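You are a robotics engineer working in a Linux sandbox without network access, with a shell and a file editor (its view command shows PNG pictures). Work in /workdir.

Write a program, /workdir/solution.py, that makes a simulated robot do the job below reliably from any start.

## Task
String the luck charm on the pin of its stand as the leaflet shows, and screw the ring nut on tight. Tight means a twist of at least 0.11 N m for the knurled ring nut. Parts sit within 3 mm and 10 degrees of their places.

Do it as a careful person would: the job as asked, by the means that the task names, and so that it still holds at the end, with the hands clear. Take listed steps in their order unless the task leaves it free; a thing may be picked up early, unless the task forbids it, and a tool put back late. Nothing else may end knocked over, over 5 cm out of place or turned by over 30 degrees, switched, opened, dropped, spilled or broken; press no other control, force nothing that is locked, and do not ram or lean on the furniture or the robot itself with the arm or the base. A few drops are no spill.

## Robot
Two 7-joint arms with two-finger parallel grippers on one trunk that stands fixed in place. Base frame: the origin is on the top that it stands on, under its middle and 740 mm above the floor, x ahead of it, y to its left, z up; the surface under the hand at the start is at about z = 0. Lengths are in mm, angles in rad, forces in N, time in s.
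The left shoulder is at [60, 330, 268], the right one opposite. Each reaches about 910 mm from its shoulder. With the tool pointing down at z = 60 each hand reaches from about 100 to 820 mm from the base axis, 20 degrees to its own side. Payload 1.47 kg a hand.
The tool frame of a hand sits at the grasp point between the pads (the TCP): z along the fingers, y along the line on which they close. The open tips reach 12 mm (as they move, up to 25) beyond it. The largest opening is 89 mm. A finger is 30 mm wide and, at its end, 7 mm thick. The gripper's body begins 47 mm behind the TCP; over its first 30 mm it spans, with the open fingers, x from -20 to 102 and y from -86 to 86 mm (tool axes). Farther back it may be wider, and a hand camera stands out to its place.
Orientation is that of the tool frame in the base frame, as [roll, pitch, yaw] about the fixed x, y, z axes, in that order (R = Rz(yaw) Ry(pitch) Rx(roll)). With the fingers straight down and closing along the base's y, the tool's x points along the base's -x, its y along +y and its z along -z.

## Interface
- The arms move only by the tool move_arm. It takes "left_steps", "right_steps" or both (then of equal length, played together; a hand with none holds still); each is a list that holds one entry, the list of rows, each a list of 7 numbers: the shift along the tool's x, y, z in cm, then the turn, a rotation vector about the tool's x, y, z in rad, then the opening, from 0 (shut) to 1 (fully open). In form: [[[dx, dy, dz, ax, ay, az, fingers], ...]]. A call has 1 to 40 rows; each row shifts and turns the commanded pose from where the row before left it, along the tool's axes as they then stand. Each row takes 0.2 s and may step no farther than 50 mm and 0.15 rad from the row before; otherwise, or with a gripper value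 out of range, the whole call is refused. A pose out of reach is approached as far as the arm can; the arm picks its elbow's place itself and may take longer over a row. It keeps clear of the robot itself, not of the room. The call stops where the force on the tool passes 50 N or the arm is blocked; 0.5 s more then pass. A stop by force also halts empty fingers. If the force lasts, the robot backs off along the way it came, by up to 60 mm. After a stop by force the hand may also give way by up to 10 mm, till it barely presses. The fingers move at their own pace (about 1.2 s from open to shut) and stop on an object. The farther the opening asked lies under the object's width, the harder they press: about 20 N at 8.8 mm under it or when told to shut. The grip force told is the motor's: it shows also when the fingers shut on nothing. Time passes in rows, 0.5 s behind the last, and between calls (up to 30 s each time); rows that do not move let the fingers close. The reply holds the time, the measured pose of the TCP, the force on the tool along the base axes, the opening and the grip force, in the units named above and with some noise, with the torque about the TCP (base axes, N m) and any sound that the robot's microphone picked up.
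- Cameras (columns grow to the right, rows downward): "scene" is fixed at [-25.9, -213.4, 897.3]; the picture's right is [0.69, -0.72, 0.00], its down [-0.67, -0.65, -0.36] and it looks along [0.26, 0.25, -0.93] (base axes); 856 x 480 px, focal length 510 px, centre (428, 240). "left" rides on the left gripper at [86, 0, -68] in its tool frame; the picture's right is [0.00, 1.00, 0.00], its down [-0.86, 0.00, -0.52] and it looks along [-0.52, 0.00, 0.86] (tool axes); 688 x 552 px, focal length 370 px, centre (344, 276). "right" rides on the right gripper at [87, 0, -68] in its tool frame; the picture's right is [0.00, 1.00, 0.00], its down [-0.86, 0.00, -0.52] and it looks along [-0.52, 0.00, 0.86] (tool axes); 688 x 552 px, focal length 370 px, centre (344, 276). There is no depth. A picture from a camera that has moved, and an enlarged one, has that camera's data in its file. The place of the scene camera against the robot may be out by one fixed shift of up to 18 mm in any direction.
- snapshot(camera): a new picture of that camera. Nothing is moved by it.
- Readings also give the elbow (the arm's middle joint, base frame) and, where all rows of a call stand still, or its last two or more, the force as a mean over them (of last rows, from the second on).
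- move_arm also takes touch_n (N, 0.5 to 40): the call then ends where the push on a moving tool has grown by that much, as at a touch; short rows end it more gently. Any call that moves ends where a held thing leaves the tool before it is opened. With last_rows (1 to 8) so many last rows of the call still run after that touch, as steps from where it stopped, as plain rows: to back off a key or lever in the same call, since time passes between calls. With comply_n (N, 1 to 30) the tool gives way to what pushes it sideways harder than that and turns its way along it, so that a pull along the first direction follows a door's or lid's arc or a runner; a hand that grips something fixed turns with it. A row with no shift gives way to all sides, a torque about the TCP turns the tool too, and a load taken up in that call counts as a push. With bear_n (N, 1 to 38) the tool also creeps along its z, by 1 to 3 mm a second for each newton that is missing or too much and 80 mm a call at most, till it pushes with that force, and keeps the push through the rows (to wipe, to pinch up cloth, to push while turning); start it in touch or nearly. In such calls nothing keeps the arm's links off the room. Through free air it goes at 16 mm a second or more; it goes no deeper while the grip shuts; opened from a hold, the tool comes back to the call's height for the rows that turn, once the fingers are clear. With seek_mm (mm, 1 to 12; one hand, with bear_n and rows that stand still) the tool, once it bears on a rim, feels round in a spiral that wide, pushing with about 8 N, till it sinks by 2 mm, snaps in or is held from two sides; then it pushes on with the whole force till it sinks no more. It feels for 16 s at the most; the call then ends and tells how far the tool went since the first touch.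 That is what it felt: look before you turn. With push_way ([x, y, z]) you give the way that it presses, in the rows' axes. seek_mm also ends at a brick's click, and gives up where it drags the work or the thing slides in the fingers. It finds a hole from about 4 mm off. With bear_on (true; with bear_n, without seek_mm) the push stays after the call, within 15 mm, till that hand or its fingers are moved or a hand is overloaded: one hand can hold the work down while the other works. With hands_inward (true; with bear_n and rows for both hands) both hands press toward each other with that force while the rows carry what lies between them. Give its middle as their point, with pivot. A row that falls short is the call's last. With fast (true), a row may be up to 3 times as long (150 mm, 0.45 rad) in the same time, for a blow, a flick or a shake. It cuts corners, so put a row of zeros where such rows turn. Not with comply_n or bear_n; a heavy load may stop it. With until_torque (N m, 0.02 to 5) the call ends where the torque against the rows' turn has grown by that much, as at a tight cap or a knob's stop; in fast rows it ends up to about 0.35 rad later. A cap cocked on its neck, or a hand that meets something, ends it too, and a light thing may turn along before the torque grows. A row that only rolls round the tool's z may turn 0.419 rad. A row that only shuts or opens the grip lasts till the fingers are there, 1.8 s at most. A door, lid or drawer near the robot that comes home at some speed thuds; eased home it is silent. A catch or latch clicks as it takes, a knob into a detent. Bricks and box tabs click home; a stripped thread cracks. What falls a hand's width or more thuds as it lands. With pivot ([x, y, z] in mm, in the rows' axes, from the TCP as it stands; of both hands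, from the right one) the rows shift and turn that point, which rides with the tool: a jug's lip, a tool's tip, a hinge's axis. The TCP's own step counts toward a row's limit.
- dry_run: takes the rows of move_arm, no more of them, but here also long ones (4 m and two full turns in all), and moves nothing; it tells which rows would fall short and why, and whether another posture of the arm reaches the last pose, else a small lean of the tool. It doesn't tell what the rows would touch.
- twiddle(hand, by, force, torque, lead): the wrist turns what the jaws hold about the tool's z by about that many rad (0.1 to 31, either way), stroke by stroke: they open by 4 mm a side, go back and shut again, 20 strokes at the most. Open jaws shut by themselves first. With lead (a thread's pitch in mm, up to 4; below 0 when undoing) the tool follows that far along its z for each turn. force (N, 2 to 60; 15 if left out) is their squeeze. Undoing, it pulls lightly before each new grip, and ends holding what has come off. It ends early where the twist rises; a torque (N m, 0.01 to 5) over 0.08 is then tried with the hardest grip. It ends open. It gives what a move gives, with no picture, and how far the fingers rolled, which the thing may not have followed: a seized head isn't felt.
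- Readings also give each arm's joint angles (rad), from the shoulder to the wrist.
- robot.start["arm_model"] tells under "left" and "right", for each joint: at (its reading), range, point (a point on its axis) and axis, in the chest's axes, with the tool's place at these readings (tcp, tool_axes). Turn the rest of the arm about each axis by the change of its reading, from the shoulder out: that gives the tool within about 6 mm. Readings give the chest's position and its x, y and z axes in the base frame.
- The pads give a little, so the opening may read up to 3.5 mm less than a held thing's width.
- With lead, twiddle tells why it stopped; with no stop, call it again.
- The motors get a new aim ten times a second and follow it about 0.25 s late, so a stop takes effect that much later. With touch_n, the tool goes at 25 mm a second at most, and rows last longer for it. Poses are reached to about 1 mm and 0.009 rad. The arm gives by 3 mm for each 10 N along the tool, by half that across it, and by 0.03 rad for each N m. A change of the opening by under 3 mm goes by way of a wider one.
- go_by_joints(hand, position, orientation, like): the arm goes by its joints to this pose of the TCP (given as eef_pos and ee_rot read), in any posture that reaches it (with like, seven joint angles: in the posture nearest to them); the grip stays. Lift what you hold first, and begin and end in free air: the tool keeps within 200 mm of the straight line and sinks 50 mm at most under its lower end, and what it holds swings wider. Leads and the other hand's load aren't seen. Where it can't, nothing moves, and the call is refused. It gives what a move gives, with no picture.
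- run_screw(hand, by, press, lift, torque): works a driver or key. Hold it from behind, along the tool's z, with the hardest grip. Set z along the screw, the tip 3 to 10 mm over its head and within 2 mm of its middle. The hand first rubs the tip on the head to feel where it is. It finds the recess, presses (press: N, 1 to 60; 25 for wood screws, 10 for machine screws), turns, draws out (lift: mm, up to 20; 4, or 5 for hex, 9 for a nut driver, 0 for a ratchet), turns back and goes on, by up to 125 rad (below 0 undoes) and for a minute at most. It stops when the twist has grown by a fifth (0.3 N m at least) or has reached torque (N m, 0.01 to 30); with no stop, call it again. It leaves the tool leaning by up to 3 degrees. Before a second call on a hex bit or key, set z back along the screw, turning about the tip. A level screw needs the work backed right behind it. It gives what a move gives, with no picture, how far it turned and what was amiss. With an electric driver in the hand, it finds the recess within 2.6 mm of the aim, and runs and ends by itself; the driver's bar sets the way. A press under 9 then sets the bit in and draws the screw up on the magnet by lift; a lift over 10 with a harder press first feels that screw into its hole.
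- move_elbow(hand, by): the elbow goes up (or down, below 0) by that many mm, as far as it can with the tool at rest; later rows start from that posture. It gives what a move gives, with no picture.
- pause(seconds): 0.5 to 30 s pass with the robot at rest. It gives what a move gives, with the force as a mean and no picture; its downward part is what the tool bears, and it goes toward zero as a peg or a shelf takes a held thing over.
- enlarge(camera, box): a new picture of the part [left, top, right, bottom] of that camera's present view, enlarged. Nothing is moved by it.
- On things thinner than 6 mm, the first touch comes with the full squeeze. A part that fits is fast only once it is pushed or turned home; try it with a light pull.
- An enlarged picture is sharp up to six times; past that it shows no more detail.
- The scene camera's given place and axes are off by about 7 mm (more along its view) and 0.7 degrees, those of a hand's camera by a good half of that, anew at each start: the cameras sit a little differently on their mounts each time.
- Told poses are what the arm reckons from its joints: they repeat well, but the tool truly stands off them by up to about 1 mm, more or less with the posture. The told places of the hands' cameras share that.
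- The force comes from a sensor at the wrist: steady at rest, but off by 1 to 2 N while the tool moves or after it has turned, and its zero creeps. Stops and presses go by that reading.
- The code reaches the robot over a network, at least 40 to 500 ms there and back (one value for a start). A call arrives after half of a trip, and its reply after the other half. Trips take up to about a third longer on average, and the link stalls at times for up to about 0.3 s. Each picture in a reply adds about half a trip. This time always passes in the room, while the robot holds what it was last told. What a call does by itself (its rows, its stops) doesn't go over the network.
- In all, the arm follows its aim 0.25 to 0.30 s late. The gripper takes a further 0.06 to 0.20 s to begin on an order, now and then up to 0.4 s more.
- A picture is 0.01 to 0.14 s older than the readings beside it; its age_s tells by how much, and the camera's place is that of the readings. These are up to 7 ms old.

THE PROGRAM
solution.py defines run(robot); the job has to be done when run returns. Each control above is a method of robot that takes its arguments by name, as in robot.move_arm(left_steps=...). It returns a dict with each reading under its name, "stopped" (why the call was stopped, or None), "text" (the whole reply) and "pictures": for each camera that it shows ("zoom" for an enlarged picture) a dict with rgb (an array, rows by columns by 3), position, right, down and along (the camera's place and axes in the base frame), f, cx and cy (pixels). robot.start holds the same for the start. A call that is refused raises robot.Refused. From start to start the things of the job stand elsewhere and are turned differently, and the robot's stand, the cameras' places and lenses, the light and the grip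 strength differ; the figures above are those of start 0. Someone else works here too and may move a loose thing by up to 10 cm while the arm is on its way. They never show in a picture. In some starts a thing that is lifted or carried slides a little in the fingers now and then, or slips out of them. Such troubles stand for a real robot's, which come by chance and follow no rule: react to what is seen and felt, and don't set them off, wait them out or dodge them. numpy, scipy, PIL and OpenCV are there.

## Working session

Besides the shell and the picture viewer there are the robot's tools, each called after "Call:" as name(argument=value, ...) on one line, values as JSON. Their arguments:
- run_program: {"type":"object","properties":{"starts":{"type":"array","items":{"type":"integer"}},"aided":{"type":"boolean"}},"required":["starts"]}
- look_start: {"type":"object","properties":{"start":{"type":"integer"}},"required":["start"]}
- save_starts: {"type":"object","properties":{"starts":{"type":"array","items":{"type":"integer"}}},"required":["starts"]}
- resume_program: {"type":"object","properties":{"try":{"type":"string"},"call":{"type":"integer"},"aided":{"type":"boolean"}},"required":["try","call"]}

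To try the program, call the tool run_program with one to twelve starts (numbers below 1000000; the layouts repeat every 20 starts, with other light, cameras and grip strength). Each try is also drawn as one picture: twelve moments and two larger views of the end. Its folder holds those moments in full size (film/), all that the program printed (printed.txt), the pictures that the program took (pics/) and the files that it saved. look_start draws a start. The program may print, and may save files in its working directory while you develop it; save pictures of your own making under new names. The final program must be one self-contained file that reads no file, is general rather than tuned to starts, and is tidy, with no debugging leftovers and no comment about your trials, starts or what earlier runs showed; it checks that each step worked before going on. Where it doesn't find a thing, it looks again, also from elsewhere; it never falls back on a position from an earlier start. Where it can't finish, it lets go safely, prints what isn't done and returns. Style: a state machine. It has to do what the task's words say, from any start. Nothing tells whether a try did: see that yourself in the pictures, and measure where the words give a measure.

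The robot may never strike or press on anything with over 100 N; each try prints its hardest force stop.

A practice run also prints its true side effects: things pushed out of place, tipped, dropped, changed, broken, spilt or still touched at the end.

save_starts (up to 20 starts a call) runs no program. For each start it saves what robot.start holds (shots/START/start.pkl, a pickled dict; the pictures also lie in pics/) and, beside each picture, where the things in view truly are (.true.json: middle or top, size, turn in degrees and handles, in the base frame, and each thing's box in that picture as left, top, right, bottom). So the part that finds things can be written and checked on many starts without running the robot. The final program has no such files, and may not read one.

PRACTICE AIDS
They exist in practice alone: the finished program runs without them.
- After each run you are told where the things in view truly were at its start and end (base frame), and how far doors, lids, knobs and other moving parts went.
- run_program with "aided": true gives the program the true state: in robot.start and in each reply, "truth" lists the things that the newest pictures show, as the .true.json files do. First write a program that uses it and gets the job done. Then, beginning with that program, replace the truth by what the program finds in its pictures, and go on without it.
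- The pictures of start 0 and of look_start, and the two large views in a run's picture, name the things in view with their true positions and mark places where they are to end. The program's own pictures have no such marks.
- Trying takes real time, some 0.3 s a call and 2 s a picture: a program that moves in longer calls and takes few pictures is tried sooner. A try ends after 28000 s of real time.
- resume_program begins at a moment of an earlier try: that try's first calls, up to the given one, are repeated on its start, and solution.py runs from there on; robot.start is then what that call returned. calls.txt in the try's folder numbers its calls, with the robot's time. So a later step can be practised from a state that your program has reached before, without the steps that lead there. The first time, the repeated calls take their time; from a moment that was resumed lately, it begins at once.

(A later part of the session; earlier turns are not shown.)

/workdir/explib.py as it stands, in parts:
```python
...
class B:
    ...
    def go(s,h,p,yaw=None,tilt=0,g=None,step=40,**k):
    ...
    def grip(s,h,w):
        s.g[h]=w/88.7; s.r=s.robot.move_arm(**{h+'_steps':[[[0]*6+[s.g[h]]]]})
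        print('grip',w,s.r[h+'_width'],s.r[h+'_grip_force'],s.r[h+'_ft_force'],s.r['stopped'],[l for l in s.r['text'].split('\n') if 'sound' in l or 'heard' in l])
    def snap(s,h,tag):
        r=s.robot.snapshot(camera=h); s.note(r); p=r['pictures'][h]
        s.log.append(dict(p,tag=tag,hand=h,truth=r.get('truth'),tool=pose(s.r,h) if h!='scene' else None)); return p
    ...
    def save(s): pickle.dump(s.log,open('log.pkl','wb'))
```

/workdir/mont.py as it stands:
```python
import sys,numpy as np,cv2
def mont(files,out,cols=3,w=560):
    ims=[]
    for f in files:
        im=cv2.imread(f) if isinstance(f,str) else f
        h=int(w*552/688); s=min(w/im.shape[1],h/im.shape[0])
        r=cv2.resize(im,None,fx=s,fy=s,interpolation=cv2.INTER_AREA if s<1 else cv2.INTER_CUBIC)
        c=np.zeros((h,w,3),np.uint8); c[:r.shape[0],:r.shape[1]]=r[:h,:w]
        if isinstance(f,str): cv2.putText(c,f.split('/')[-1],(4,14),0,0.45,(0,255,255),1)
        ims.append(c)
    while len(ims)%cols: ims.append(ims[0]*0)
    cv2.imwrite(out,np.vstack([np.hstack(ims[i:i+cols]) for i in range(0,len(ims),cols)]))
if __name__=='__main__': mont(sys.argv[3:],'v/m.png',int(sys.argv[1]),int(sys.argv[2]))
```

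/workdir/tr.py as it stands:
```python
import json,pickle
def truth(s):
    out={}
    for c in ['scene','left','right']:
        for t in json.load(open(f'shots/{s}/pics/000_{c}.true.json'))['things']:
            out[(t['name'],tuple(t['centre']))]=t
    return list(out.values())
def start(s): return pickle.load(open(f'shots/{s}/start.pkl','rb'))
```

```bash
cd /workdir; for s in 1 5 14; do echo == $s; cut -c1-200 runs/004_start$s/printed.txt | sed -n '1,9p;17,21p' | sed 's/; the commanded pose is now the measured one//'; done
```

```text
== 1
left [369.4  40.8 360. ] 0.0 [369.3, 40.8, 360.1] None 1.5 [0.1, 0.3, 0.1] 88.7 [0.569, -0.185, 0.162, 1.857, 0.03, 1.466, -2.414]
right [ 421.  -456.2  360. ] 0.0 [420.9, -455.9, 359.9] None 3.4 [0.0, 0.0, 0.0] 88.7 [-1.189, -0.431, 0.663, 1.977, 0.26, 1.515, 2.553]
left [300. 420. 360.] -0.3 [300.5, 420.0, 358.9] None 6.6 [-0.5, 0.2, -0.3] 88.7 [0.969, -0.876, -0.691, 2.101, -0.497, 2.005, -3.058]
right [ 300. -420.  360.] 0.3 [405.2, -453.2, 358.3] stopped in row 2 (right hand): the arm was blocked 7.8 [0.3, -0.2, 0.3] 88.7 [-1.173, -0.456, 0.641, 1.
left [320. 200. 360.] 0.1 [302.4, 403.2, 358.6] stopped in row 6 (left hand): the arm was blocked 11.7 [-0.7, 0.4, -0.1] 88.7 [2.37, -1.705, -0.368, 1.923, 
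left [300.   0. 360.] 0 [302.4, 397.7, 358.2] stopped in row 3 (left hand): the arm was blocked 13.4 [-0.5, 0.4, -0.3] 88.7 [2.403, -1.71, -0.354, 1.934, -0
left [330.  40. 340.] 0.6 [302.8, 391.6, 357.6] stopped in row 3 (left hand): the arm was blocked 15.1 [-0.2, 0.6, -0.5] 88.7 [2.442, -1.714, -0.344, 1.946,
left [210. -61. 330.] -0.6 [282.2, 295.8, 352.6] None 19.4 [-0.8, 0.4, -0.5] 88.7 [3.061, -1.765, -0.183, 2.082, -0.229, 2.939, -2.473]
left [210. -61. 302.] -0.6 [282.2, 295.8, 352.6] None 20.9 [-0.8, 0.2, -0.5] 88.7 [3.061, -1.765, -0.183, 2.082, -0.229, 2.939, -2.473]
left [210. -61. 302.] 1.4 [282.2, 295.8, 352.6] None 36.8 [-0.7, 0.4, -0.7] 88.7 [3.061, -1.765, -0.183, 2.082, -0.229, 2.939, -2.473]
left [210. -61. 360.] -2.22 [282.2, 295.8, 352.6] None 39.9 [-1.1, 0.4, -0.8] 88.7 [3.061, -1.765, -0.183, 2.082, -0.229, 2.939, -2.473]
left [300. 420. 360.] -0.3 [282.2, 295.8, 352.6] None 40.9 [-0.8, 0.5, -0.6] 88.7 [3.061, -1.765, -0.183, 2.082, -0.229, 2.939, -2.473]
right [ 320. -200.  360.] -0.1 [320.2, -200.0, 360.2] None 52.7 [0.3, -0.2, -0.1] 88.7 [0.7, -0.454, -0.248, 2.058, 0.026, 1.735, -2.553]
right [300.   0. 360.] 0 [299.8, -0.1, 361.2] None 55.6 [0.1, -0.1, 0.0] 88.7 [0.846, -0.236, 0.079, 1.908, 0.026, 1.468, -2.218]
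== 5
left [441.6 -40.1 360. ] 0.01 [440.4, -40.2, 358.7] None 2.0 [0.0, 0.0, -0.3] 88.9 [0.604, 0.206, 0.195, 1.414, -0.035, 1.531, -2.34]
right [ 304.8 -428.7  360. ] -0.0 [304.1, -429.2, 360.5] None 3.9 [0.1, -0.1, 0.1] 88.9 [-1.018, -0.801, 0.375, 2.258, 0.267, 1.646, 2.412]
left [300. 420. 360.] -0.3 [437.7, -32.6, 358.1] stopped in row 2 (left hand): the arm was blocked 5.1 [0.2, 0.2, 0.0] 88.9 [0.595, 0.182, 0.194, 1.449, -0.
right [ 300. -420.  360.] 0.3 [300.1, -419.9, 360.4] None 7.0 [0.2, 0.0, 0.1] 88.9 [-0.956, -0.667, 0.478, 2.15, 0.096, 1.761, 2.258]
left [320. 200. 360.] 0.1 [319.4, 199.4, 359.9] None 10.4 [0.4, 0.2, -0.4] 88.9 [0.412, -0.438, -0.035, 2.059, 0.103, 1.74, -2.651]
left [300.   0. 360.] 0 [299.5, 0.4, 359.7] None 13.5 [0.1, -0.2, -0.1] 88.9 [0.572, -0.248, 0.316, 1.908, 0.077, 1.471, -2.274]
left [330.  40. 340.] 0.6 [330.3, 40.2, 340.3] None 16.5 [-0.5, 0.5, -0.1] 88.9 [0.463, -0.326, 0.4, 2.042, -0.08, 1.375, -1.679]
left [ 281. -116.  330.] -0.51 [281.3, -116.5, 330.6] None 20.1 [0.0, -0.4, -0.2] 88.9 [0.663, 0.075, 0.468, 1.669, -0.033, 1.407, -2.519]
left [ 281. -116.  302.] -0.51 [280.7, -115.5, 302.1] None 22.2 [0.1, -0.8, 0.3] 88.9 [0.658, 0.066, 0.466, 1.758, -0.024, 1.325, -2.517]
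left [ 281. -116.  302.] 1.49 [294.4, -123.4, 267.9] None 46.9 [0.5, -1.7, 0.6] 88.9 [0.246, 1.6, 2.267, 1.67, -1.534, 2.271, -3.06]
left [ 281. -116.  360.] -1.83 [280.3, -115.9, 360.1] None 49.9 [0.4, -1.8, 0.3] 88.9 [0.34, 1.395, 2.356, 1.449, -1.442, 2.365, -3.06]
left [300. 420. 360.] -0.3 [300.4, 420.5, 360.5] None 54.0 [0.4, -0.3, -0.1] 88.9 [-1.021, 1.655, 2.683, 1.908, -0.613, 2.763, -1.885]
right [ 320. -200.  360.] -0.1 [320.3, -200.2, 359.8] None 65.6 [-0.2, -0.3, 0.0] 88.9 [1.36, -0.634, -0.686, 2.054, -0.19, 1.763, -2.255]
right [300.   0. 360.] 0 [299.8, -0.0, 360.1] None 68.7 [-0.2, -0.1, -0.1] 88.9 [1.503, -0.269, -0.473, 1.908, -0.124, 1.473, -2.086]
== 14
left [369.3  41.5 360. ] 0.0 [373.6, 41.1, 353.4] stopped in row 3 (left hand): the arm was blocked (forearm on something outside) 1.3 [0.0, -0.1, 0.1] 88.7
right [ 196.6 -578.4  360. ] 0.0 [196.2, -578.6, 359.6] None 3.3 [0.3, -0.1, 0.0] 88.7 [-1.576, -0.703, 0.325, 2.227, 0.208, 1.59, 1.822]
left [300. 420. 360.] -0.3 [333.7, 242.5, 354.8] stopped in row 7 (left hand): the arm was blocked 5.7 [0.1, -0.2, 0.0] 88.7 [0.344, -0.525, -0.038, 2.142, 
right [ 300. -420.  360.] 0.3 [299.7, -420.2, 360.4] None 8.1 [0.4, 0.0, -0.6] 88.7 [-1.379, -0.862, 0.681, 2.138, 0.276, 1.822, 1.988]
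left [320. 200. 360.] 0.1 [331.9, 240.5, 353.8] stopped in row 3 (left hand): the arm was blocked 10.3 [0.1, 0.2, -0.4] 88.7 [0.51, -0.529, -0.141, 2.142, -
left [300.   0. 360.] 0 [330.5, 238.6, 353.1] stopped in row 3 (left hand): the arm was blocked 12.4 [-0.1, 0.1, -0.2] 88.7 [0.642, -0.541, -0.227, 2.142, -
left [330.  40. 340.] 0.6 [329.5, 237.5, 353.0] stopped in row 2 (left hand): the arm was blocked 14.5 [0.0, 0.2, -0.1] 88.7 [0.731, -0.553, -0.279, 2.143, 
left [172.  -1. 330.] -0.64 [286.0, 171.6, 346.5] None 20.3 [0.1, 0.6, -0.6] 88.7 [3.039, -1.707, -0.389, 2.059, -0.859, 2.733, -3.06]
left [172.  -1. 302.] -0.64 [286.0, 171.6, 346.4] None 22.3 [0.2, 0.6, -0.5] 88.7 [3.039, -1.707, -0.389, 2.059, -0.859, 2.733, -3.06]
left [172.  -1. 302.] 1.36 [286.0, 171.6, 346.4] None 43.8 [0.2, 0.6, -0.4] 88.7 [3.039, -1.707, -0.389, 2.059, -0.859, 2.733, -3.06]
left [172.  -1. 360.] -2.22 [286.0, 171.6, 346.4] None 47.8 [0.2, 0.5, -0.5] 88.7 [3.039, -1.707, -0.389, 2.059, -0.859, 2.733, -3.06]
left [300. 420. 360.] -0.3 [286.0, 171.6, 346.4] None 49.0 [0.3, 0.6, -0.5] 88.7 [3.039, -1.707, -0.389, 2.059, -0.859, 2.733, -3.06]
right [ 320. -200.  360.] -0.1 [300.6, -391.4, 359.3] stopped in row 3 (right hand): the arm was blocked 51.2 [0.3, 0.1, -0.7] 88.7 [-1.361, -0.908, 0.698, 
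right [300.   0. 360.] 0 [300.1, 0.4, 360.1] None 63.5 [0.1, -0.1, 0.0] 88.7 [0.639, -0.241, 0.26, 1.904, 0.065, 1.471, -2.257]
```

View /workdir/runs/004_start14/film.png

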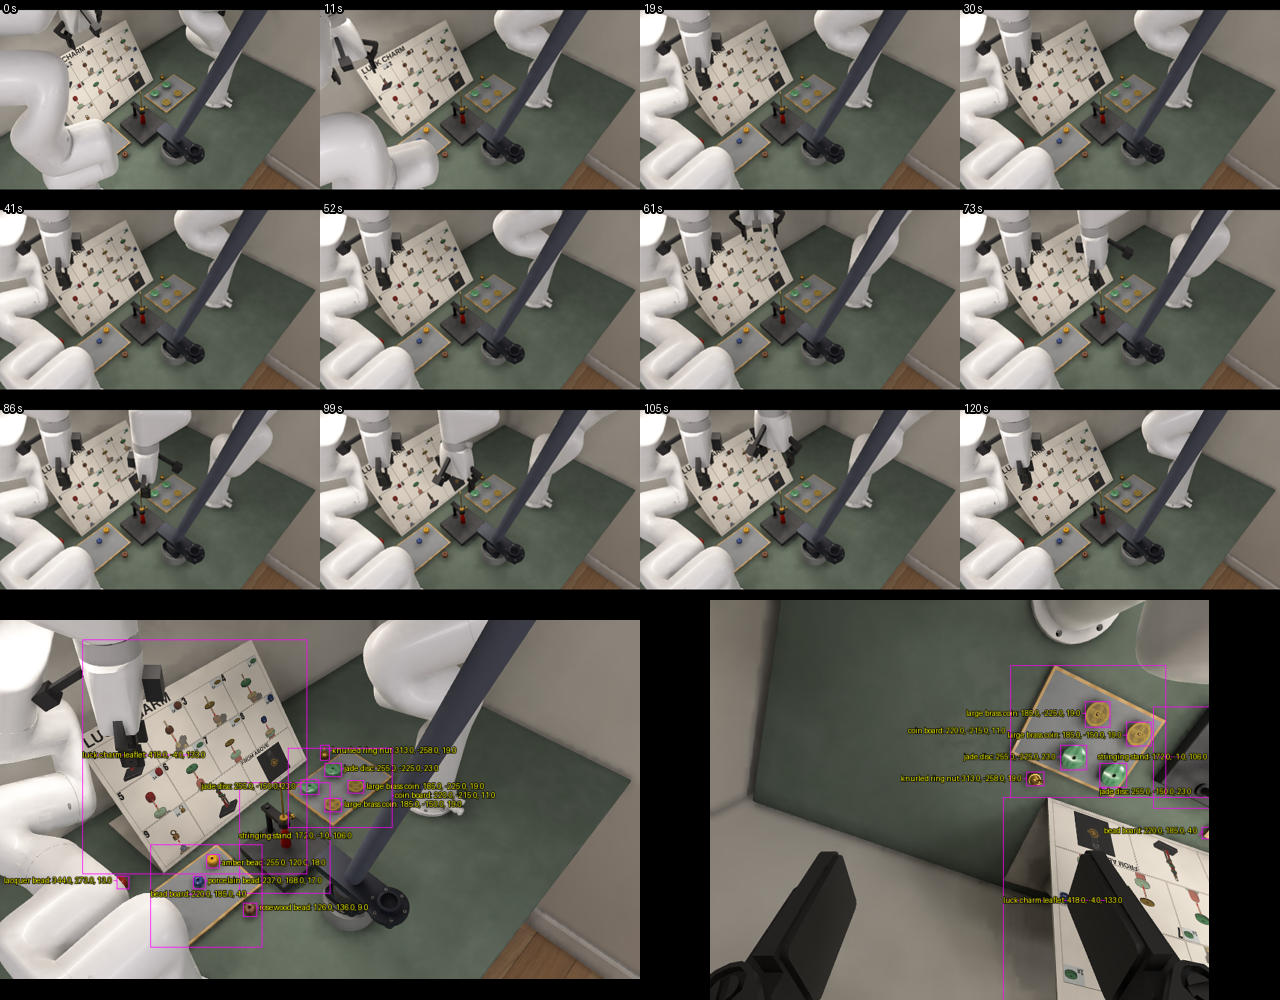

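```bash
cd /workdir; sed -i '1a _f=open("out.txt","w")\ndef print(*a):\n    _f.write(" ".join(map(str,a))+"\\n"); _f.flush()' explib.py; cat explib.py > solution.py; cat >> solution.py <<'E'
def run(robot):
    b=B(robot)
    b.go('left',[300,150,310],0.0,g=0.4)
    b.go('right',[330,-520,300],0.0)
    b.go('right',[330,-520,300],0.3,-1.1); b.snap('right','room')
    b.go('right',[330,-520,300],1.1,-1.3); b.snap('right','room')
    b.go('right',[320,-400,310],1.57,-0.6)
    b.go('right',[300,-130,400],1.57,-1.3); b.snap('right','hand')
    b.go('left',[300,150,310],1.57,g=0.4); b.snap('right','hand')
    b.grip('left',88); b.snap('right','hand')
    b.go('left',[300,150,310],3.3,-0.3); b.snap('left','mast')
    b.save()
E
```

```text
(no output)
```

Call:
run_program(starts=[14], aided=true)

```text
start 14: the program ran to its end; ended at 29 s after 15 calls; force stops 0; side effects: none; picture: runs/005_start14/film.png
truly, at the start (base frame, mm): stringing stand middle [172.0, -1.0, 106.0], turned -91.0 degrees; rosewood bead middle [126.0, 136.0, 9.0], turned 171.0 degrees; large brass coin middle [185.0, -150.0, 19.0], turned -90.0 degrees; jade disc middle [255.0, -150.0, 23.0], turned -90.0 degrees; lacquer bead middle [344.0, 273.0, 13.0], turned 102.0 degrees; jade disc middle [255.0, -225.0, 23.0], turned -90.0 degrees; large brass coin middle [185.0, -225.0, 19.0], turned -90.0 degrees; knurled ring nut middle [313.0, -258.0, 19.0], turned 126.0 degrees; luck charm leaflet middle [418.0, -4.0, 133.0], turned -87.0 degrees; bead board middle [220.0, 185.0, 4.0], turned -90.0 degrees
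truly, at the end (base frame, mm): stringing stand middle [172.0, -1.0, 106.0], turned -91.0 degrees; rosewood bead middle [126.0, 136.0, 9.0], turned 171.0 degrees; large brass coin middle [185.0, -150.0, 19.0], turned -90.0 degrees; jade disc middle [255.0, -150.0, 23.0], turned -90.0 degrees; lacquer bead middle [344.0, 273.0, 13.0], turned 102.0 degrees; jade disc middle [255.0, -225.0, 23.0], turned -90.0 degrees; large brass coin middle [185.0, -225.0, 19.0], turned -90.0 degrees; porcelain bead middle [237.0, 168.0, 17.0], turned 132.0 degrees; knurled ring nut middle [313.0, -258.0, 19.0], turned 126.0 degrees; amber bead middle [255.0, 120.0, 18.0], turned -90.0 degrees; luck charm leaflet middle [418.0, -4.0, 133.0], turned -87.0 degrees; bead board middle [220.0, 185.0, 4.0], turned -90.0 degrees; onyx bead middle [185.0, 250.0, 17.0], turned -90.0 degrees; coin board middle [220.0, -215.0, 11.0], turned -90.0 degrees
```

```bash
cd /workdir; cat runs/005*/out.txt; python3 mont.py 3 600 $(ls runs/005*/pics/*.png | grep -v 000_)
```

```text
left [300. 150. 310.] 0.0 [299.4, 149.8, 309.4] None 2.0 [0.1, 0.0, -0.2] 35.6 [0.419, -0.627, 0.168, 2.354, 0.098, 1.41, -2.602]
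right [ 330. -520.  300.] 0.0 [330.5, -519.9, 300.2] None 4.3 [-0.1, 0.0, -0.1] 88.7 [-1.494, -0.684, 0.654, 2.288, 0.398, 1.438, 2.129]
right [ 330. -520.  300.] 0.3 [329.2, -520.5, 299.3] None 7.6 [-0.4, -0.5, 0.3] 88.7 [-1.187, -0.707, -0.082, 2.747, 1.103, 1.319, 1.161]
right [ 330. -520.  300.] 1.1 [328.0, -504.3, 300.7] stopped in row 6 (right hand): the arm was blocked (hand on something outside); the commanded pose is now the measured one 11.1 [-0.3, -0.4, 0.1] 88.7 [-1.079, -0.375, -0.216, 2.529, 0.981, 1.632, 0.895]
right [ 320. -400.  310.] 1.57 [319.8, -400.1, 310.2] None 14.9 [0.7, 0.3, -1.0] 88.7 [-0.812, -0.478, 0.093, 2.295, 0.483, 1.738, 0.812]
right [ 300. -130.  400.] 1.57 [300.7, -129.7, 399.1] None 17.9 [0.7, 0.1, -0.7] 88.7 [-0.588, -0.862, 0.248, 2.655, 1.365, 1.937, 1.199]
left [300. 150. 310.] 1.57 [298.4, 150.0, 309.1] None 23.1 [0.0, 0.6, -0.3] 35.6 [3.058, -1.873, -0.38, 2.136, -1.009, 2.709, -3.06]
grip 88 88.4 0.0 [0.3, 0.7, -0.6] None []
left [300. 150. 310.] 3.3 [297.1, 150.5, 309.3] None 27.8 [0.3, 0.5, -0.6] 88.4 [3.056, -1.871, -0.38, 2.14, -1.004, 2.705, -3.06]
```

View /workdir/v/m.png

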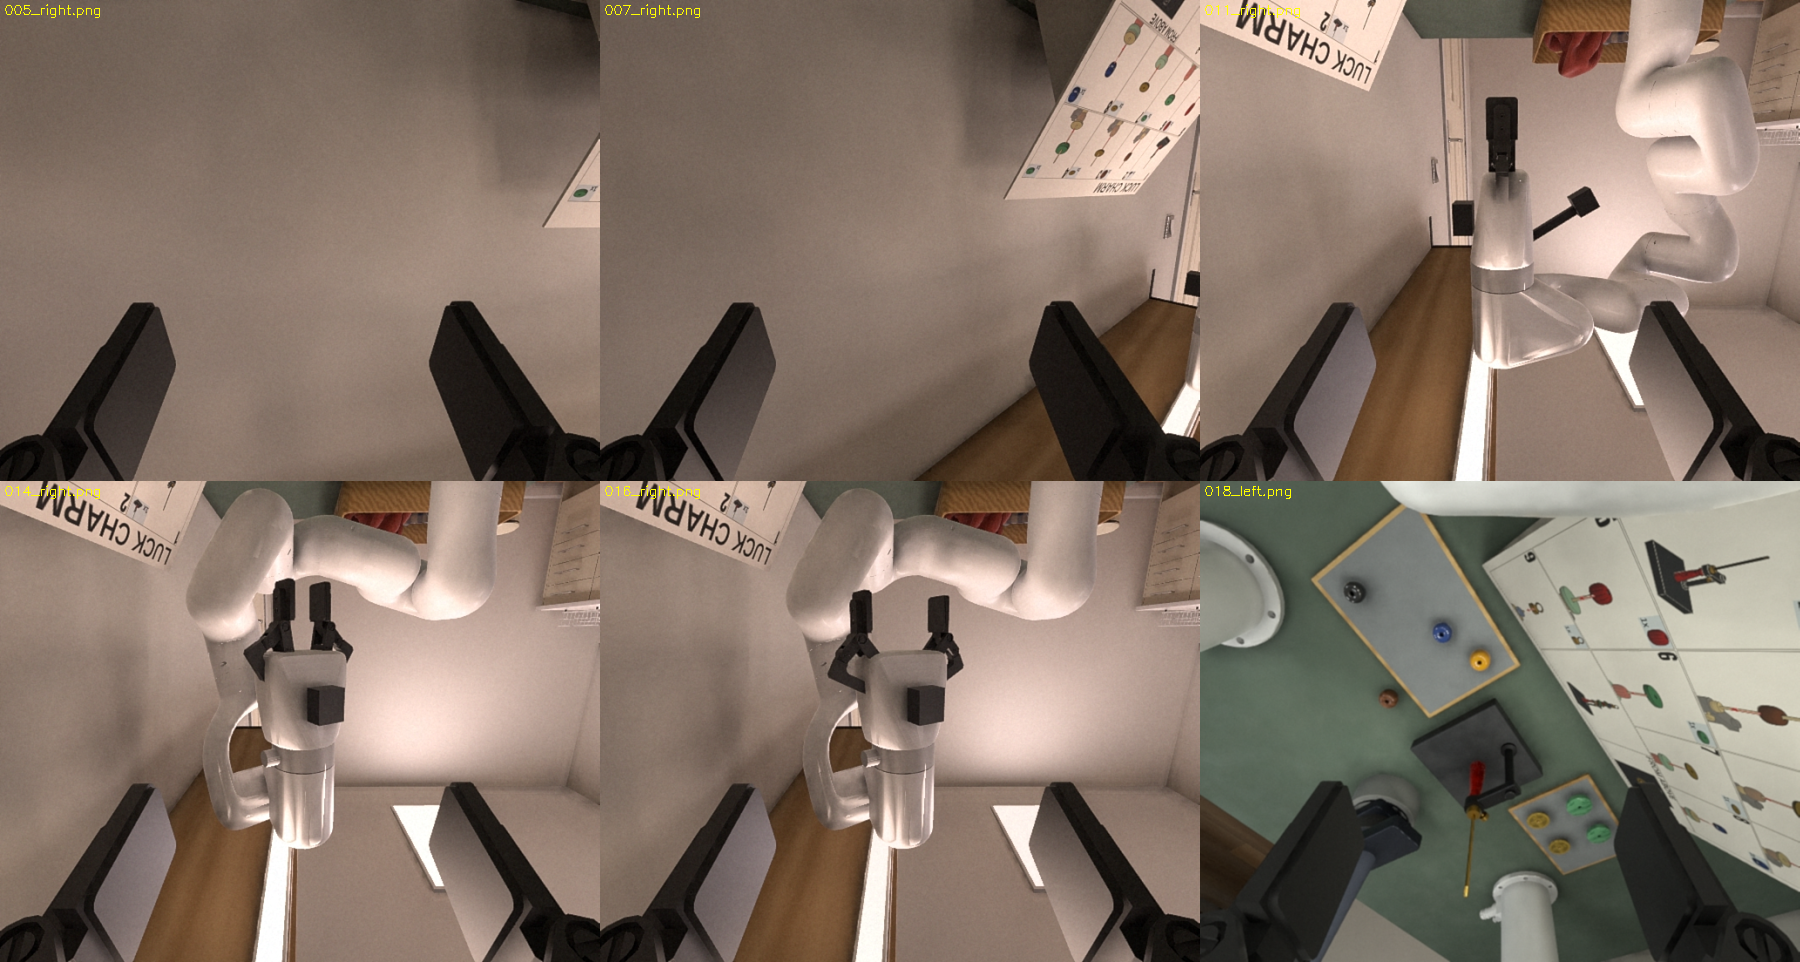

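```bash
cd /workdir; cat > geo.py <<'E'
import json,numpy as np
np.set_printoptions(precision=1,suppress=True)
def cam(f): return {k:np.array(x) for k,x in json.load(open(f)).items()}
def ray(p,u,v): return p['position'],p['along']+p['right']*(u-p['cx'])/p['f']+p['down']*(v-p['cy'])/p['f']
def hit(p,u,v,ax,val):
    o,d=ray(p,u,v); return o+d*(val-o[ax])/d[ax]
E
python3 -c "
from geo import *
p=cam('runs/005_start14/pics/011_right.json'); s=688/600
for n,(u,v) in dict(tipL=(287,98),tipR=(317,98),bodyL=(281,172),bodyR=(327,172),boxa=(253,201),boxb=(253,235),wL=(272,268),wR=(333,268),cam1=(387,187),cam2=(399,206),cam3=(367,199),cam4=(380,218),strut=(334,237),top=(300,368),j6=(394,330)).items(): print(n,hit(p,u*s,v*s,1,150)-[299.4,149.8,309.4])
print('wall/table',hit(p,190*s,15*s,2,0),hit(p,222*s,38*s,2,0))
q=cam('runs/005_start14/pics/007_right.json')
for x in (520,540,560):
  a=hit(p,250*s,248*s,0,x); print(x,a,hit(p,215*s,300*s,0,x),hit(p,130*s,430*s,0,x),hit(q,320*s,479*s,0,x),'front',hit(p,255*s,479*s,2,a[2]),hit(p,282*s,479*s,2,a[2]),hit(p,292*s,479*s,2,a[2]))
p=cam('runs/002_start0/pics/010_zoom.json')
f=lambda u,v,z: hit(p,(u-600)*s,(v-481)*s,2,z)
print('collar',f(916,750,119),'postfoot',[f(725,565,z) for z in (20,26)],'cap',[f(668,688,z) for z in (115,120,125)],'armend',[f(620,708,z) for z in (110,)],f(632,630,110),'knob',f(940,610,104),'corner',[f(1078,858,z) for z in (16,20,24)],f(632,775,20))
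p=cam('runs/002_start0/pics/008_right.json')
f=lambda u,v,z: hit(p,(u-1200)*s,(v)*s,2,z)
print('leaf foot',f(1287,267,0),f(1647,267,0))
p=cam('runs/002_start0/pics/005_right.json')
f=lambda u,v,z: hit(p,(u)*s,(v)*s,2,z)
print('leaf',f(118,122,0),f(496,123,0),f(300,416,265),'wall',f(30,245,0))
"
```

```text
tipL [ 15.6   0.2 -30.4]
tipR [-16.    0.2 -30.4]
bodyL [23.2  0.2 46. ]
bodyR [-28.3   0.2  46. ]
boxa [55.8  0.2 78.6]
boxb [ 57.3   0.2 118.8]
wL [ 35.9   0.2 160. ]
wR [-38.    0.2 159.9]
cam1 [-96.4   0.2  62.6]
cam2 [-111.7    0.2   84.2]
cam3 [-74.6   0.2  76.2]
cam4 [-90.8   0.2  98.3]
strut [-38.2   0.2 121.1]
top [  2.    0.2 301. ]
j6 [-118.3    0.2  244. ]
wall/table [582.  717.6   0. ] [541.8 888.2   0. ]
520 [ 520.  1102.5  729.9] [520.  533.5 697.7] [520.  116.5 678.8] [ 520.  -306.5  631.5] front [357.6  92.9 729.9] [323.7  93.1 729.9] [311.2  93.1 729.9]
540 [ 540.  1222.2  765.8] [540.  601.6 730.7] [540.  146.9 710.1] [ 540.  -287.1  660.7] front [362.9 121.1 765.8] [325.9 121.3 765.8] [312.2 121.3 765.8]
560 [ 560.  1342.   801.7] [560.  669.7 763.7] [560.  177.2 741.4] [ 560.  -267.7  689.9] front [368.2 149.3 801.7] [328.1 149.5 801.7] [313.3 149.5 801.7]
collar [242.  -12.5 119. ] postfoot [array([234.8, -60.1,  20. ]), array([233.2, -59.2,  26. ])] cap [array([231.5, -57.9, 115. ]), array([229.6, -56.8, 120. ]), array([227.6, -55.7, 125. ])] armend [array([237.4, -68.5, 110. ])] [222.3 -64.3 110. ] knob [220.4  -8.  104. ] corner [array([324.1,  39.1,  16. ]), array([321.8,  38.3,  20. ]), array([319.5,  37.6,  24. ])] [294.5 -91.4  20. ]
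leaf foot [ 381.  -264.5    0. ] [381.2 158.6   0. ]
leaf [ 382.5 -264.9   -0. ] [382.1 158.9   0. ] [517.7 -59.8 265. ] wall [ 593.6 -494.7    0. ]
```

```bash
cd /workdir; cat > ba0.py <<'E'
import pickle,sys,numpy as np,cv2
from scipy.optimize import least_squares
from scipy.spatial.transform import Rotation as Ro
np.set_printoptions(precision=4,suppress=True,linewidth=150)
def run(path,h):
    L=[p for p in pickle.load(open(path,'rb')) if p['hand']==h and p['tag'] in('survey','pin')]
    K=[]
    for p in L:
        if all(np.linalg.norm(p['position']-q['position'])>15 for q in K): K.append(p)
    L=K
    sift=cv2.SIFT_create(contrastThreshold=0.02)
    F=[sift.detectAndCompute(cv2.cvtColor(p['rgb'],cv2.COLOR_RGB2GRAY),None) for p in L]
    Rs=np.array([np.stack([p['right'],p['down'],p['along']],1) for p in L]); Ps=np.array([p['position'] for p in L])
    M=[]
    bf=cv2.BFMatcher()
    for i in range(len(L)):
        for j in range(i):
            for a,b in bf.knnMatch(F[i][1],F[j][1],2):
                if a.distance<0.7*b.distance: M.append([i,j,*F[i][0][a.queryIdx].pt,*F[j][0][a.trainIdx].pt])
    M=np.array(M); M[:,2:]+=0.25
    def rays(x,idx,uv):
        n=(uv-[344+x[7],276+x[8]])/(369.6*(1+x[6])); r2=(n**2).sum(1,keepdims=True)
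        n=n*(1+x[9]*r2+x[10]*r2**2)
        d=np.c_[n,np.ones(len(n))]@Ro.from_rotvec(x[3:6]).as_matrix().T
        d=np.einsum('nij,nj->ni',Rs[idx],d); return Ps[idx]+Rs[idx]@x[:3],d/np.linalg.norm(d,axis=1,keepdims=True)
    def res(x,M):
        o1,d1=rays(x,M[:,0].astype(int),M[:,2:4]); o2,d2=rays(x,M[:,1].astype(int),M[:,4:6])
        b=o2-o1; n1=np.cross(b,d1); n2=np.cross(b,d2)
        return 370*(n1*d2).sum(1)/np.sqrt((n1**2).sum(1)+(n2**2).sum(1))
    M=M[abs(res(np.zeros(11),M))<15]
    for free in ([0,1,2,3,4,5],[0,1,2,3,4,5,6,9],list(range(11))):
        def full(y): x=np.zeros(11); x[free]=y; return x
        y=np.zeros(len(free))
        for fs in (3,1,0.4): y=least_squares(lambda y:res(full(y),M),y,loss='cauchy',f_scale=fs,x_scale='jac').x
        print(path[5:-8],h,len(L),len(M),full(y),np.median(abs(res(full(y),M))).round(3))
for s,h in ((1,'right'),(5,'right'),(5,'left'),(14,'right')): run(f'runs/004_start{s}/log.pkl',h)
E
python3 ba0.py
```

```text
004_start1 right 14 7856 [-0.4134 -1.1682 12.7137  0.001  -0.0012  0.0072  0.      0.      0.      0.      0.    ] 0.209
004_start1 right 14 7856 [-0.3907 -1.1443 12.5228  0.0011 -0.0012  0.0073  0.      0.      0.     -0.0017  0.    ] 0.206
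004_start1 right 14 7856 [ 0.7833 -1.0899 12.6238 -0.0001 -0.0004  0.0077  0.0004  1.7305  0.4977 -0.0001 -0.0008] 0.189
004_start5 right 14 6875 [-3.6413 -0.4923  2.4173 -0.0027 -0.0015  0.0006  0.      0.      0.      0.      0.    ] 0.201
004_start5 right 14 6875 [-3.7663 -0.3611  3.1616 -0.0024 -0.0012  0.0005 -0.0019  0.      0.      0.0007  0.    ] 0.203
004_start5 right 14 6875 [-3.6026 -0.1164  3.0505 -0.0038 -0.0008  0.0003 -0.0015  0.3359  0.7605 -0.0002  0.0007] 0.202
004_start5 left 12 10212 [ 0.3497 -2.01    4.6921  0.0055  0.0053  0.0067  0.      0.      0.      0.      0.    ] 0.197
004_start5 left 12 10212 [ 0.4258 -1.9469  4.3784  0.0056  0.0051  0.0066  0.      0.      0.     -0.0025  0.    ] 0.196
004_start5 left 12 10212 [ 0.259  -2.0156  4.6947  0.0054  0.004   0.0064 -0.0004 -0.6993  0.0542 -0.0025 -0.0001] 0.194
004_start14 right 14 9272 [-0.226   2.4931  4.0868  0.0014 -0.0016  0.0028  0.      0.      0.      0.      0.    ] 0.186
004_start14 right 14 9272 [-0.1251  2.4694  3.5039  0.0016 -0.0019  0.0029  0.0015  0.      0.     -0.002   0.    ] 0.186
004_start14 right 14 9272 [-0.0266  2.2575  3.6878  0.0021 -0.0018  0.003   0.0011  0.1757 -0.3187 -0.0032  0.0014] 0.187
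```

```bash
cd /workdir; cat > dist.py <<'E'
from tr import *
import numpy as np,cv2
from scipy import ndimage as ni
for s in range(20):
    d=start(s); out=[]
    for h in ('left','right','scene'):
        p=d['pictures'][h]; g=cv2.GaussianBlur(cv2.cvtColor(p['rgb'],cv2.COLOR_RGB2GRAY),(0,0),1)
        v,u=np.nonzero(cv2.Canny(g,15,40)); n=np.c_[u-p['cx'],v-p['cy']]/p['f']; r2=(n**2).sum(1,keepdims=True)
        th=np.radians(np.arange(0,180,0.15)); N=np.stack([np.cos(th),np.sin(th)]).astype(np.float32)
        sc=[];ks=np.arange(-0.12,0.161,0.02)
        n=n[::2];r2=r2[::2]
        for k in ks:
            m=n*(1+k*r2); m*=np.sqrt(r2.mean()/(m**2).sum(1).mean())
            rho=(m.astype(np.float32)@N*p['f']+700).astype(int)+np.arange(len(th))*1400
            H=np.bincount(rho.ravel(),minlength=1400*len(th)).reshape(len(th),1400).astype(np.float32)
            H=H[:,1:]+H[:,:-1]
            sc.append((H**5).sum())
        out.append('%s %.2f (%.2f)'%(h,ks[np.argmax(sc)],max(sc)/sc[6]))
    print(s,out)
E
python3 dist.py
```

```text
0 ['left 0.16 (1.05)', 'right 0.16 (1.02)', 'scene 0.16 (1.06)']
1 ['left 0.16 (1.02)', 'right 0.06 (1.00)', 'scene 0.16 (1.02)']
2 ['left 0.16 (1.09)', 'right -0.12 (1.04)', 'scene 0.16 (1.05)']
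3 ['left 0.00 (1.00)', 'right -0.04 (1.06)', 'scene 0.16 (1.03)']
4 ['left -0.02 (1.01)', 'right 0.00 (1.00)', 'scene 0.16 (1.07)']
5 ['left 0.02 (1.00)', 'right -0.12 (1.11)', 'scene 0.16 (1.07)']
6 ['left 0.16 (1.04)', 'right 0.16 (1.03)', 'scene 0.16 (1.03)']
7 ['left 0.00 (1.00)', 'right 0.00 (1.00)', 'scene 0.16 (1.20)']
8 ['left 0.16 (1.04)', 'right -0.12 (1.09)', 'scene 0.16 (1.05)']
9 ['left 0.16 (1.01)', 'right 0.00 (1.00)', 'scene 0.16 (1.07)']
10 ['left 0.00 (1.00)', 'right 0.00 (1.00)', 'scene 0.16 (1.02)']
11 ['left 0.16 (1.07)', 'right -0.12 (1.10)', 'scene 0.16 (1.06)']
12 ['left 0.16 (1.02)', 'right 0.16 (1.06)', 'scene 0.16 (1.06)']
13 ['left 0.00 (1.00)', 'right -0.10 (1.02)', 'scene 0.16 (1.04)']
14 ['left 0.00 (1.00)', 'right 0.00 (1.00)', 'scene 0.16 (1.04)']
15 ['left 0.16 (1.02)', 'right -0.12 (1.07)', 'scene 0.16 (1.07)']
16 ['left 0.00 (1.00)', 'right 0.00 (1.00)', 'scene -0.12 (1.16)']
17 ['left 0.16 (1.04)', 'right 0.16 (1.04)', 'scene 0.16 (1.03)']
18 ['left 0.00 (1.00)', 'right -0.12 (1.10)', 'scene 0.02 (1.00)']
19 ['left 0.16 (1.01)', 'right 0.16 (1.07)', 'scene 0.16 (1.06)']
```

```bash
cd /workdir; python3 -c "
from tr import *
from geo import *
from mont import *
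for s in (6,15): print([t for t in truth(s) if t['tilt']])
k=688/360
for s,(u,v) in {9:(40,180),1:(40,162),5:(35,215),11:(62,198),19:(30,193)}.items():
    print(s,hit(start(s)['pictures']['right'],u*k,v*k,2,0),[t['centre'] for t in truth(s) if t['name'] in('coin board','stringing stand','luck charm leaflet')])
ims=[start(s)['pictures']['scene']['rgb'][...,::-1] for s in (9,10,13,17)]
cv2.imwrite('v/m.png',np.vstack([np.hstack(ims[:2]),np.hstack(ims[2:])]))
"
```

```text
[{'name': 'knurled ring nut', 'centre': [456.0, -209.0, 21.0], 'size': [22.0, 22.0, 38.0], 'yaw': -78.0, 'tilt': 25, 'foot_top_z': [-1.0, 44.0], 'box': [326, 180, 347, 213]}]
[{'name': 'porcelain bead', 'centre': [364.0, 265.0, 9.0], 'size': [22.0, 22.0, 17.0], 'yaw': -169.0, 'tilt': 180, 'foot_top_z': [0.0, 17.0]}]
9 [ 643.8 -473.9   -0. ] [[226.0, 188.0, 106.0], [476.0, 194.0, 133.0], [270.0, -15.0, 11.0]]
1 [ 598.4 -751.4    0. ] [[210.0, -61.0, 106.0], [474.0, -68.0, 133.0], [270.0, -265.0, 11.0]]
5 [ 637.5 -789.1    0. ] [[281.0, -116.0, 106.0], [530.0, -115.0, 133.0], [320.0, -315.0, 11.0]]
11 [ 678.6 -745.9    0. ] [[289.0, -67.0, 106.0], [564.0, -80.0, 133.0], [370.0, -265.0, 11.0]]
19 [ 695.2 -696.7    0. ] [[252.0, -13.0, 106.0], [580.0, -15.0, 133.0], [370.0, -215.0, 11.0]]
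```

View /workdir/v/m.png

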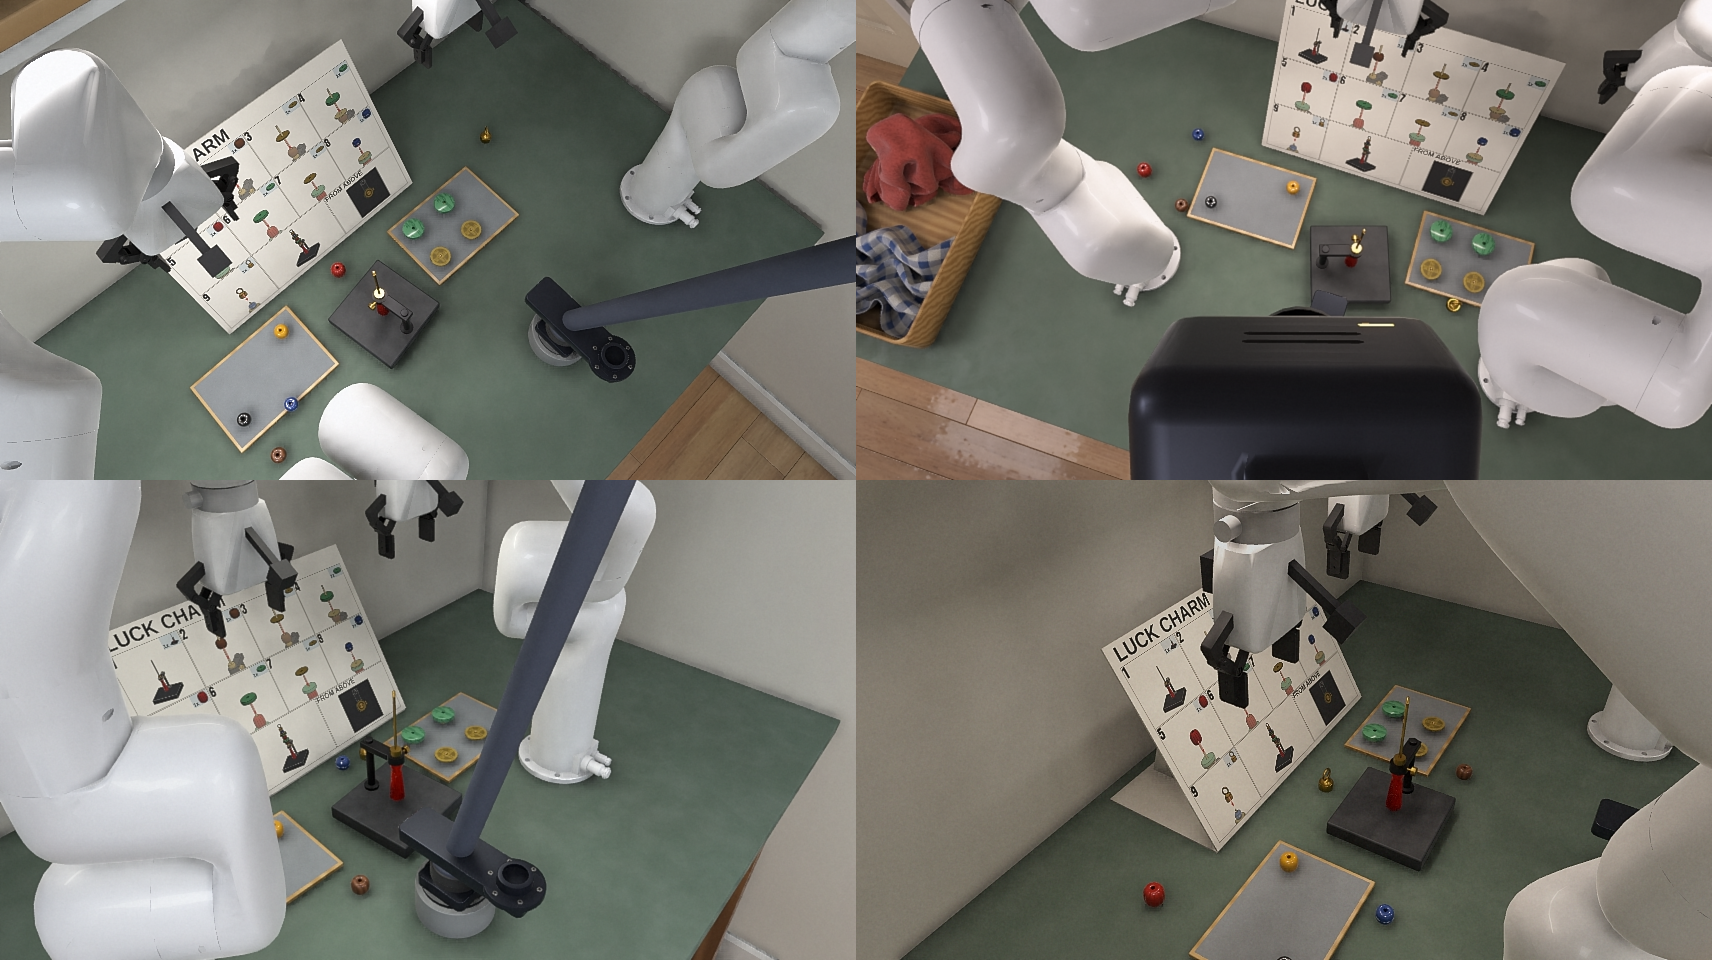

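```bash
cd /workdir; cat > col.py <<'E'
from tr import *
import numpy as np,cv2
np.set_printoptions(precision=2,suppress=True,linewidth=170)
def table(p):
    v,u=np.mgrid[0:320:4,0:688:4]; d=p['along']+p['right']*((u-p['cx'])/p['f'])[...,None]+p['down']*((v-p['cy'])/p['f'])[...,None]
    px=p['rgb'][v,u].reshape(-1,3).astype(float)+1
    l=np.log(px); gr=l[:,1]-(l[:,0]+l[:,2])/2
    return px,gr
S={}
for s in range(20):
    d=start(s); o=[]
    for h in('left','right'):
        p=dict(d['pictures'][h]); p['rgb']=cv2.blur(p['rgb'],(3,3)); px,gr=table(p)
        t=np.median(px[(gr>np.percentile(gr,75))&(gr<np.percentile(gr,95))],0)
        l=px.sum(1); w=np.median(px[(l>np.percentile(l,90))&(l<np.percentile(l,97))],0)
        o.append('%s %s %s'%(t,w,t/w/(t[1]/w[1])))
        n=p['rgb']*(np.array([74,90,76])/t)
        for th in json.load(open(f'shots/{s}/pics/000_{h}.true.json'))['things']:
            a,b,c,e=th['box']
            if b<=0 or a<=0 or c>=687 or th['size'][0]>50: continue
            m=n[b+(e-b)//5:e-(e-b)//5,a+(c-a)//5:c-(c-a)//5].astype(np.float32)
            hsv=cv2.cvtColor(m,cv2.COLOR_RGB2HSV).reshape(-1,3); hsv[:,0]=(hsv[:,0]+60)%360-60
            S.setdefault(th['name'],[]).append(np.r_[np.median(hsv,0),np.percentile(hsv[:,0],[10,90]),np.percentile(hsv[:,2],20)])
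    if s<10: print(s,o)
for k,v in S.items(): print(k,len(v),np.min(v,0),np.median(v,0),np.max(v,0))
L=pickle.load(open('runs/004_start5/log.pkl','rb'))
for p in L:
    if p['hand']=='right' and p['tag']!='pinzoom':
        px,gr=table(p); print(np.median(px[(gr>np.percentile(gr,75))&(gr<np.percentile(gr,95))],0),end=' ')
E
python3 col.py; python3 -c "
import pickle
from mont import *
ims=[]
for s in (1,5,14):
    L=[p for p in pickle.load(open(f'runs/004_start{s}/log.pkl','rb')) if p['hand']=='right']
    Z=[p for p in L if p['tag']=='pinzoom']
    ims+=[L[2]['rgb'][...,::-1],L[4]['rgb'][...,::-1]]+[Z[i]['rgb'][...,::-1] for i in (1,6,7)]
mont([i.copy() for i in ims],'v/m.png',5,340)"
```

```text
Traceback (most recent call last):
  File "/workdir/col.py", line 19, in <module>
    a,b,c,e=th['box']
            ~~^^^^^^^
KeyError: 'box'
```

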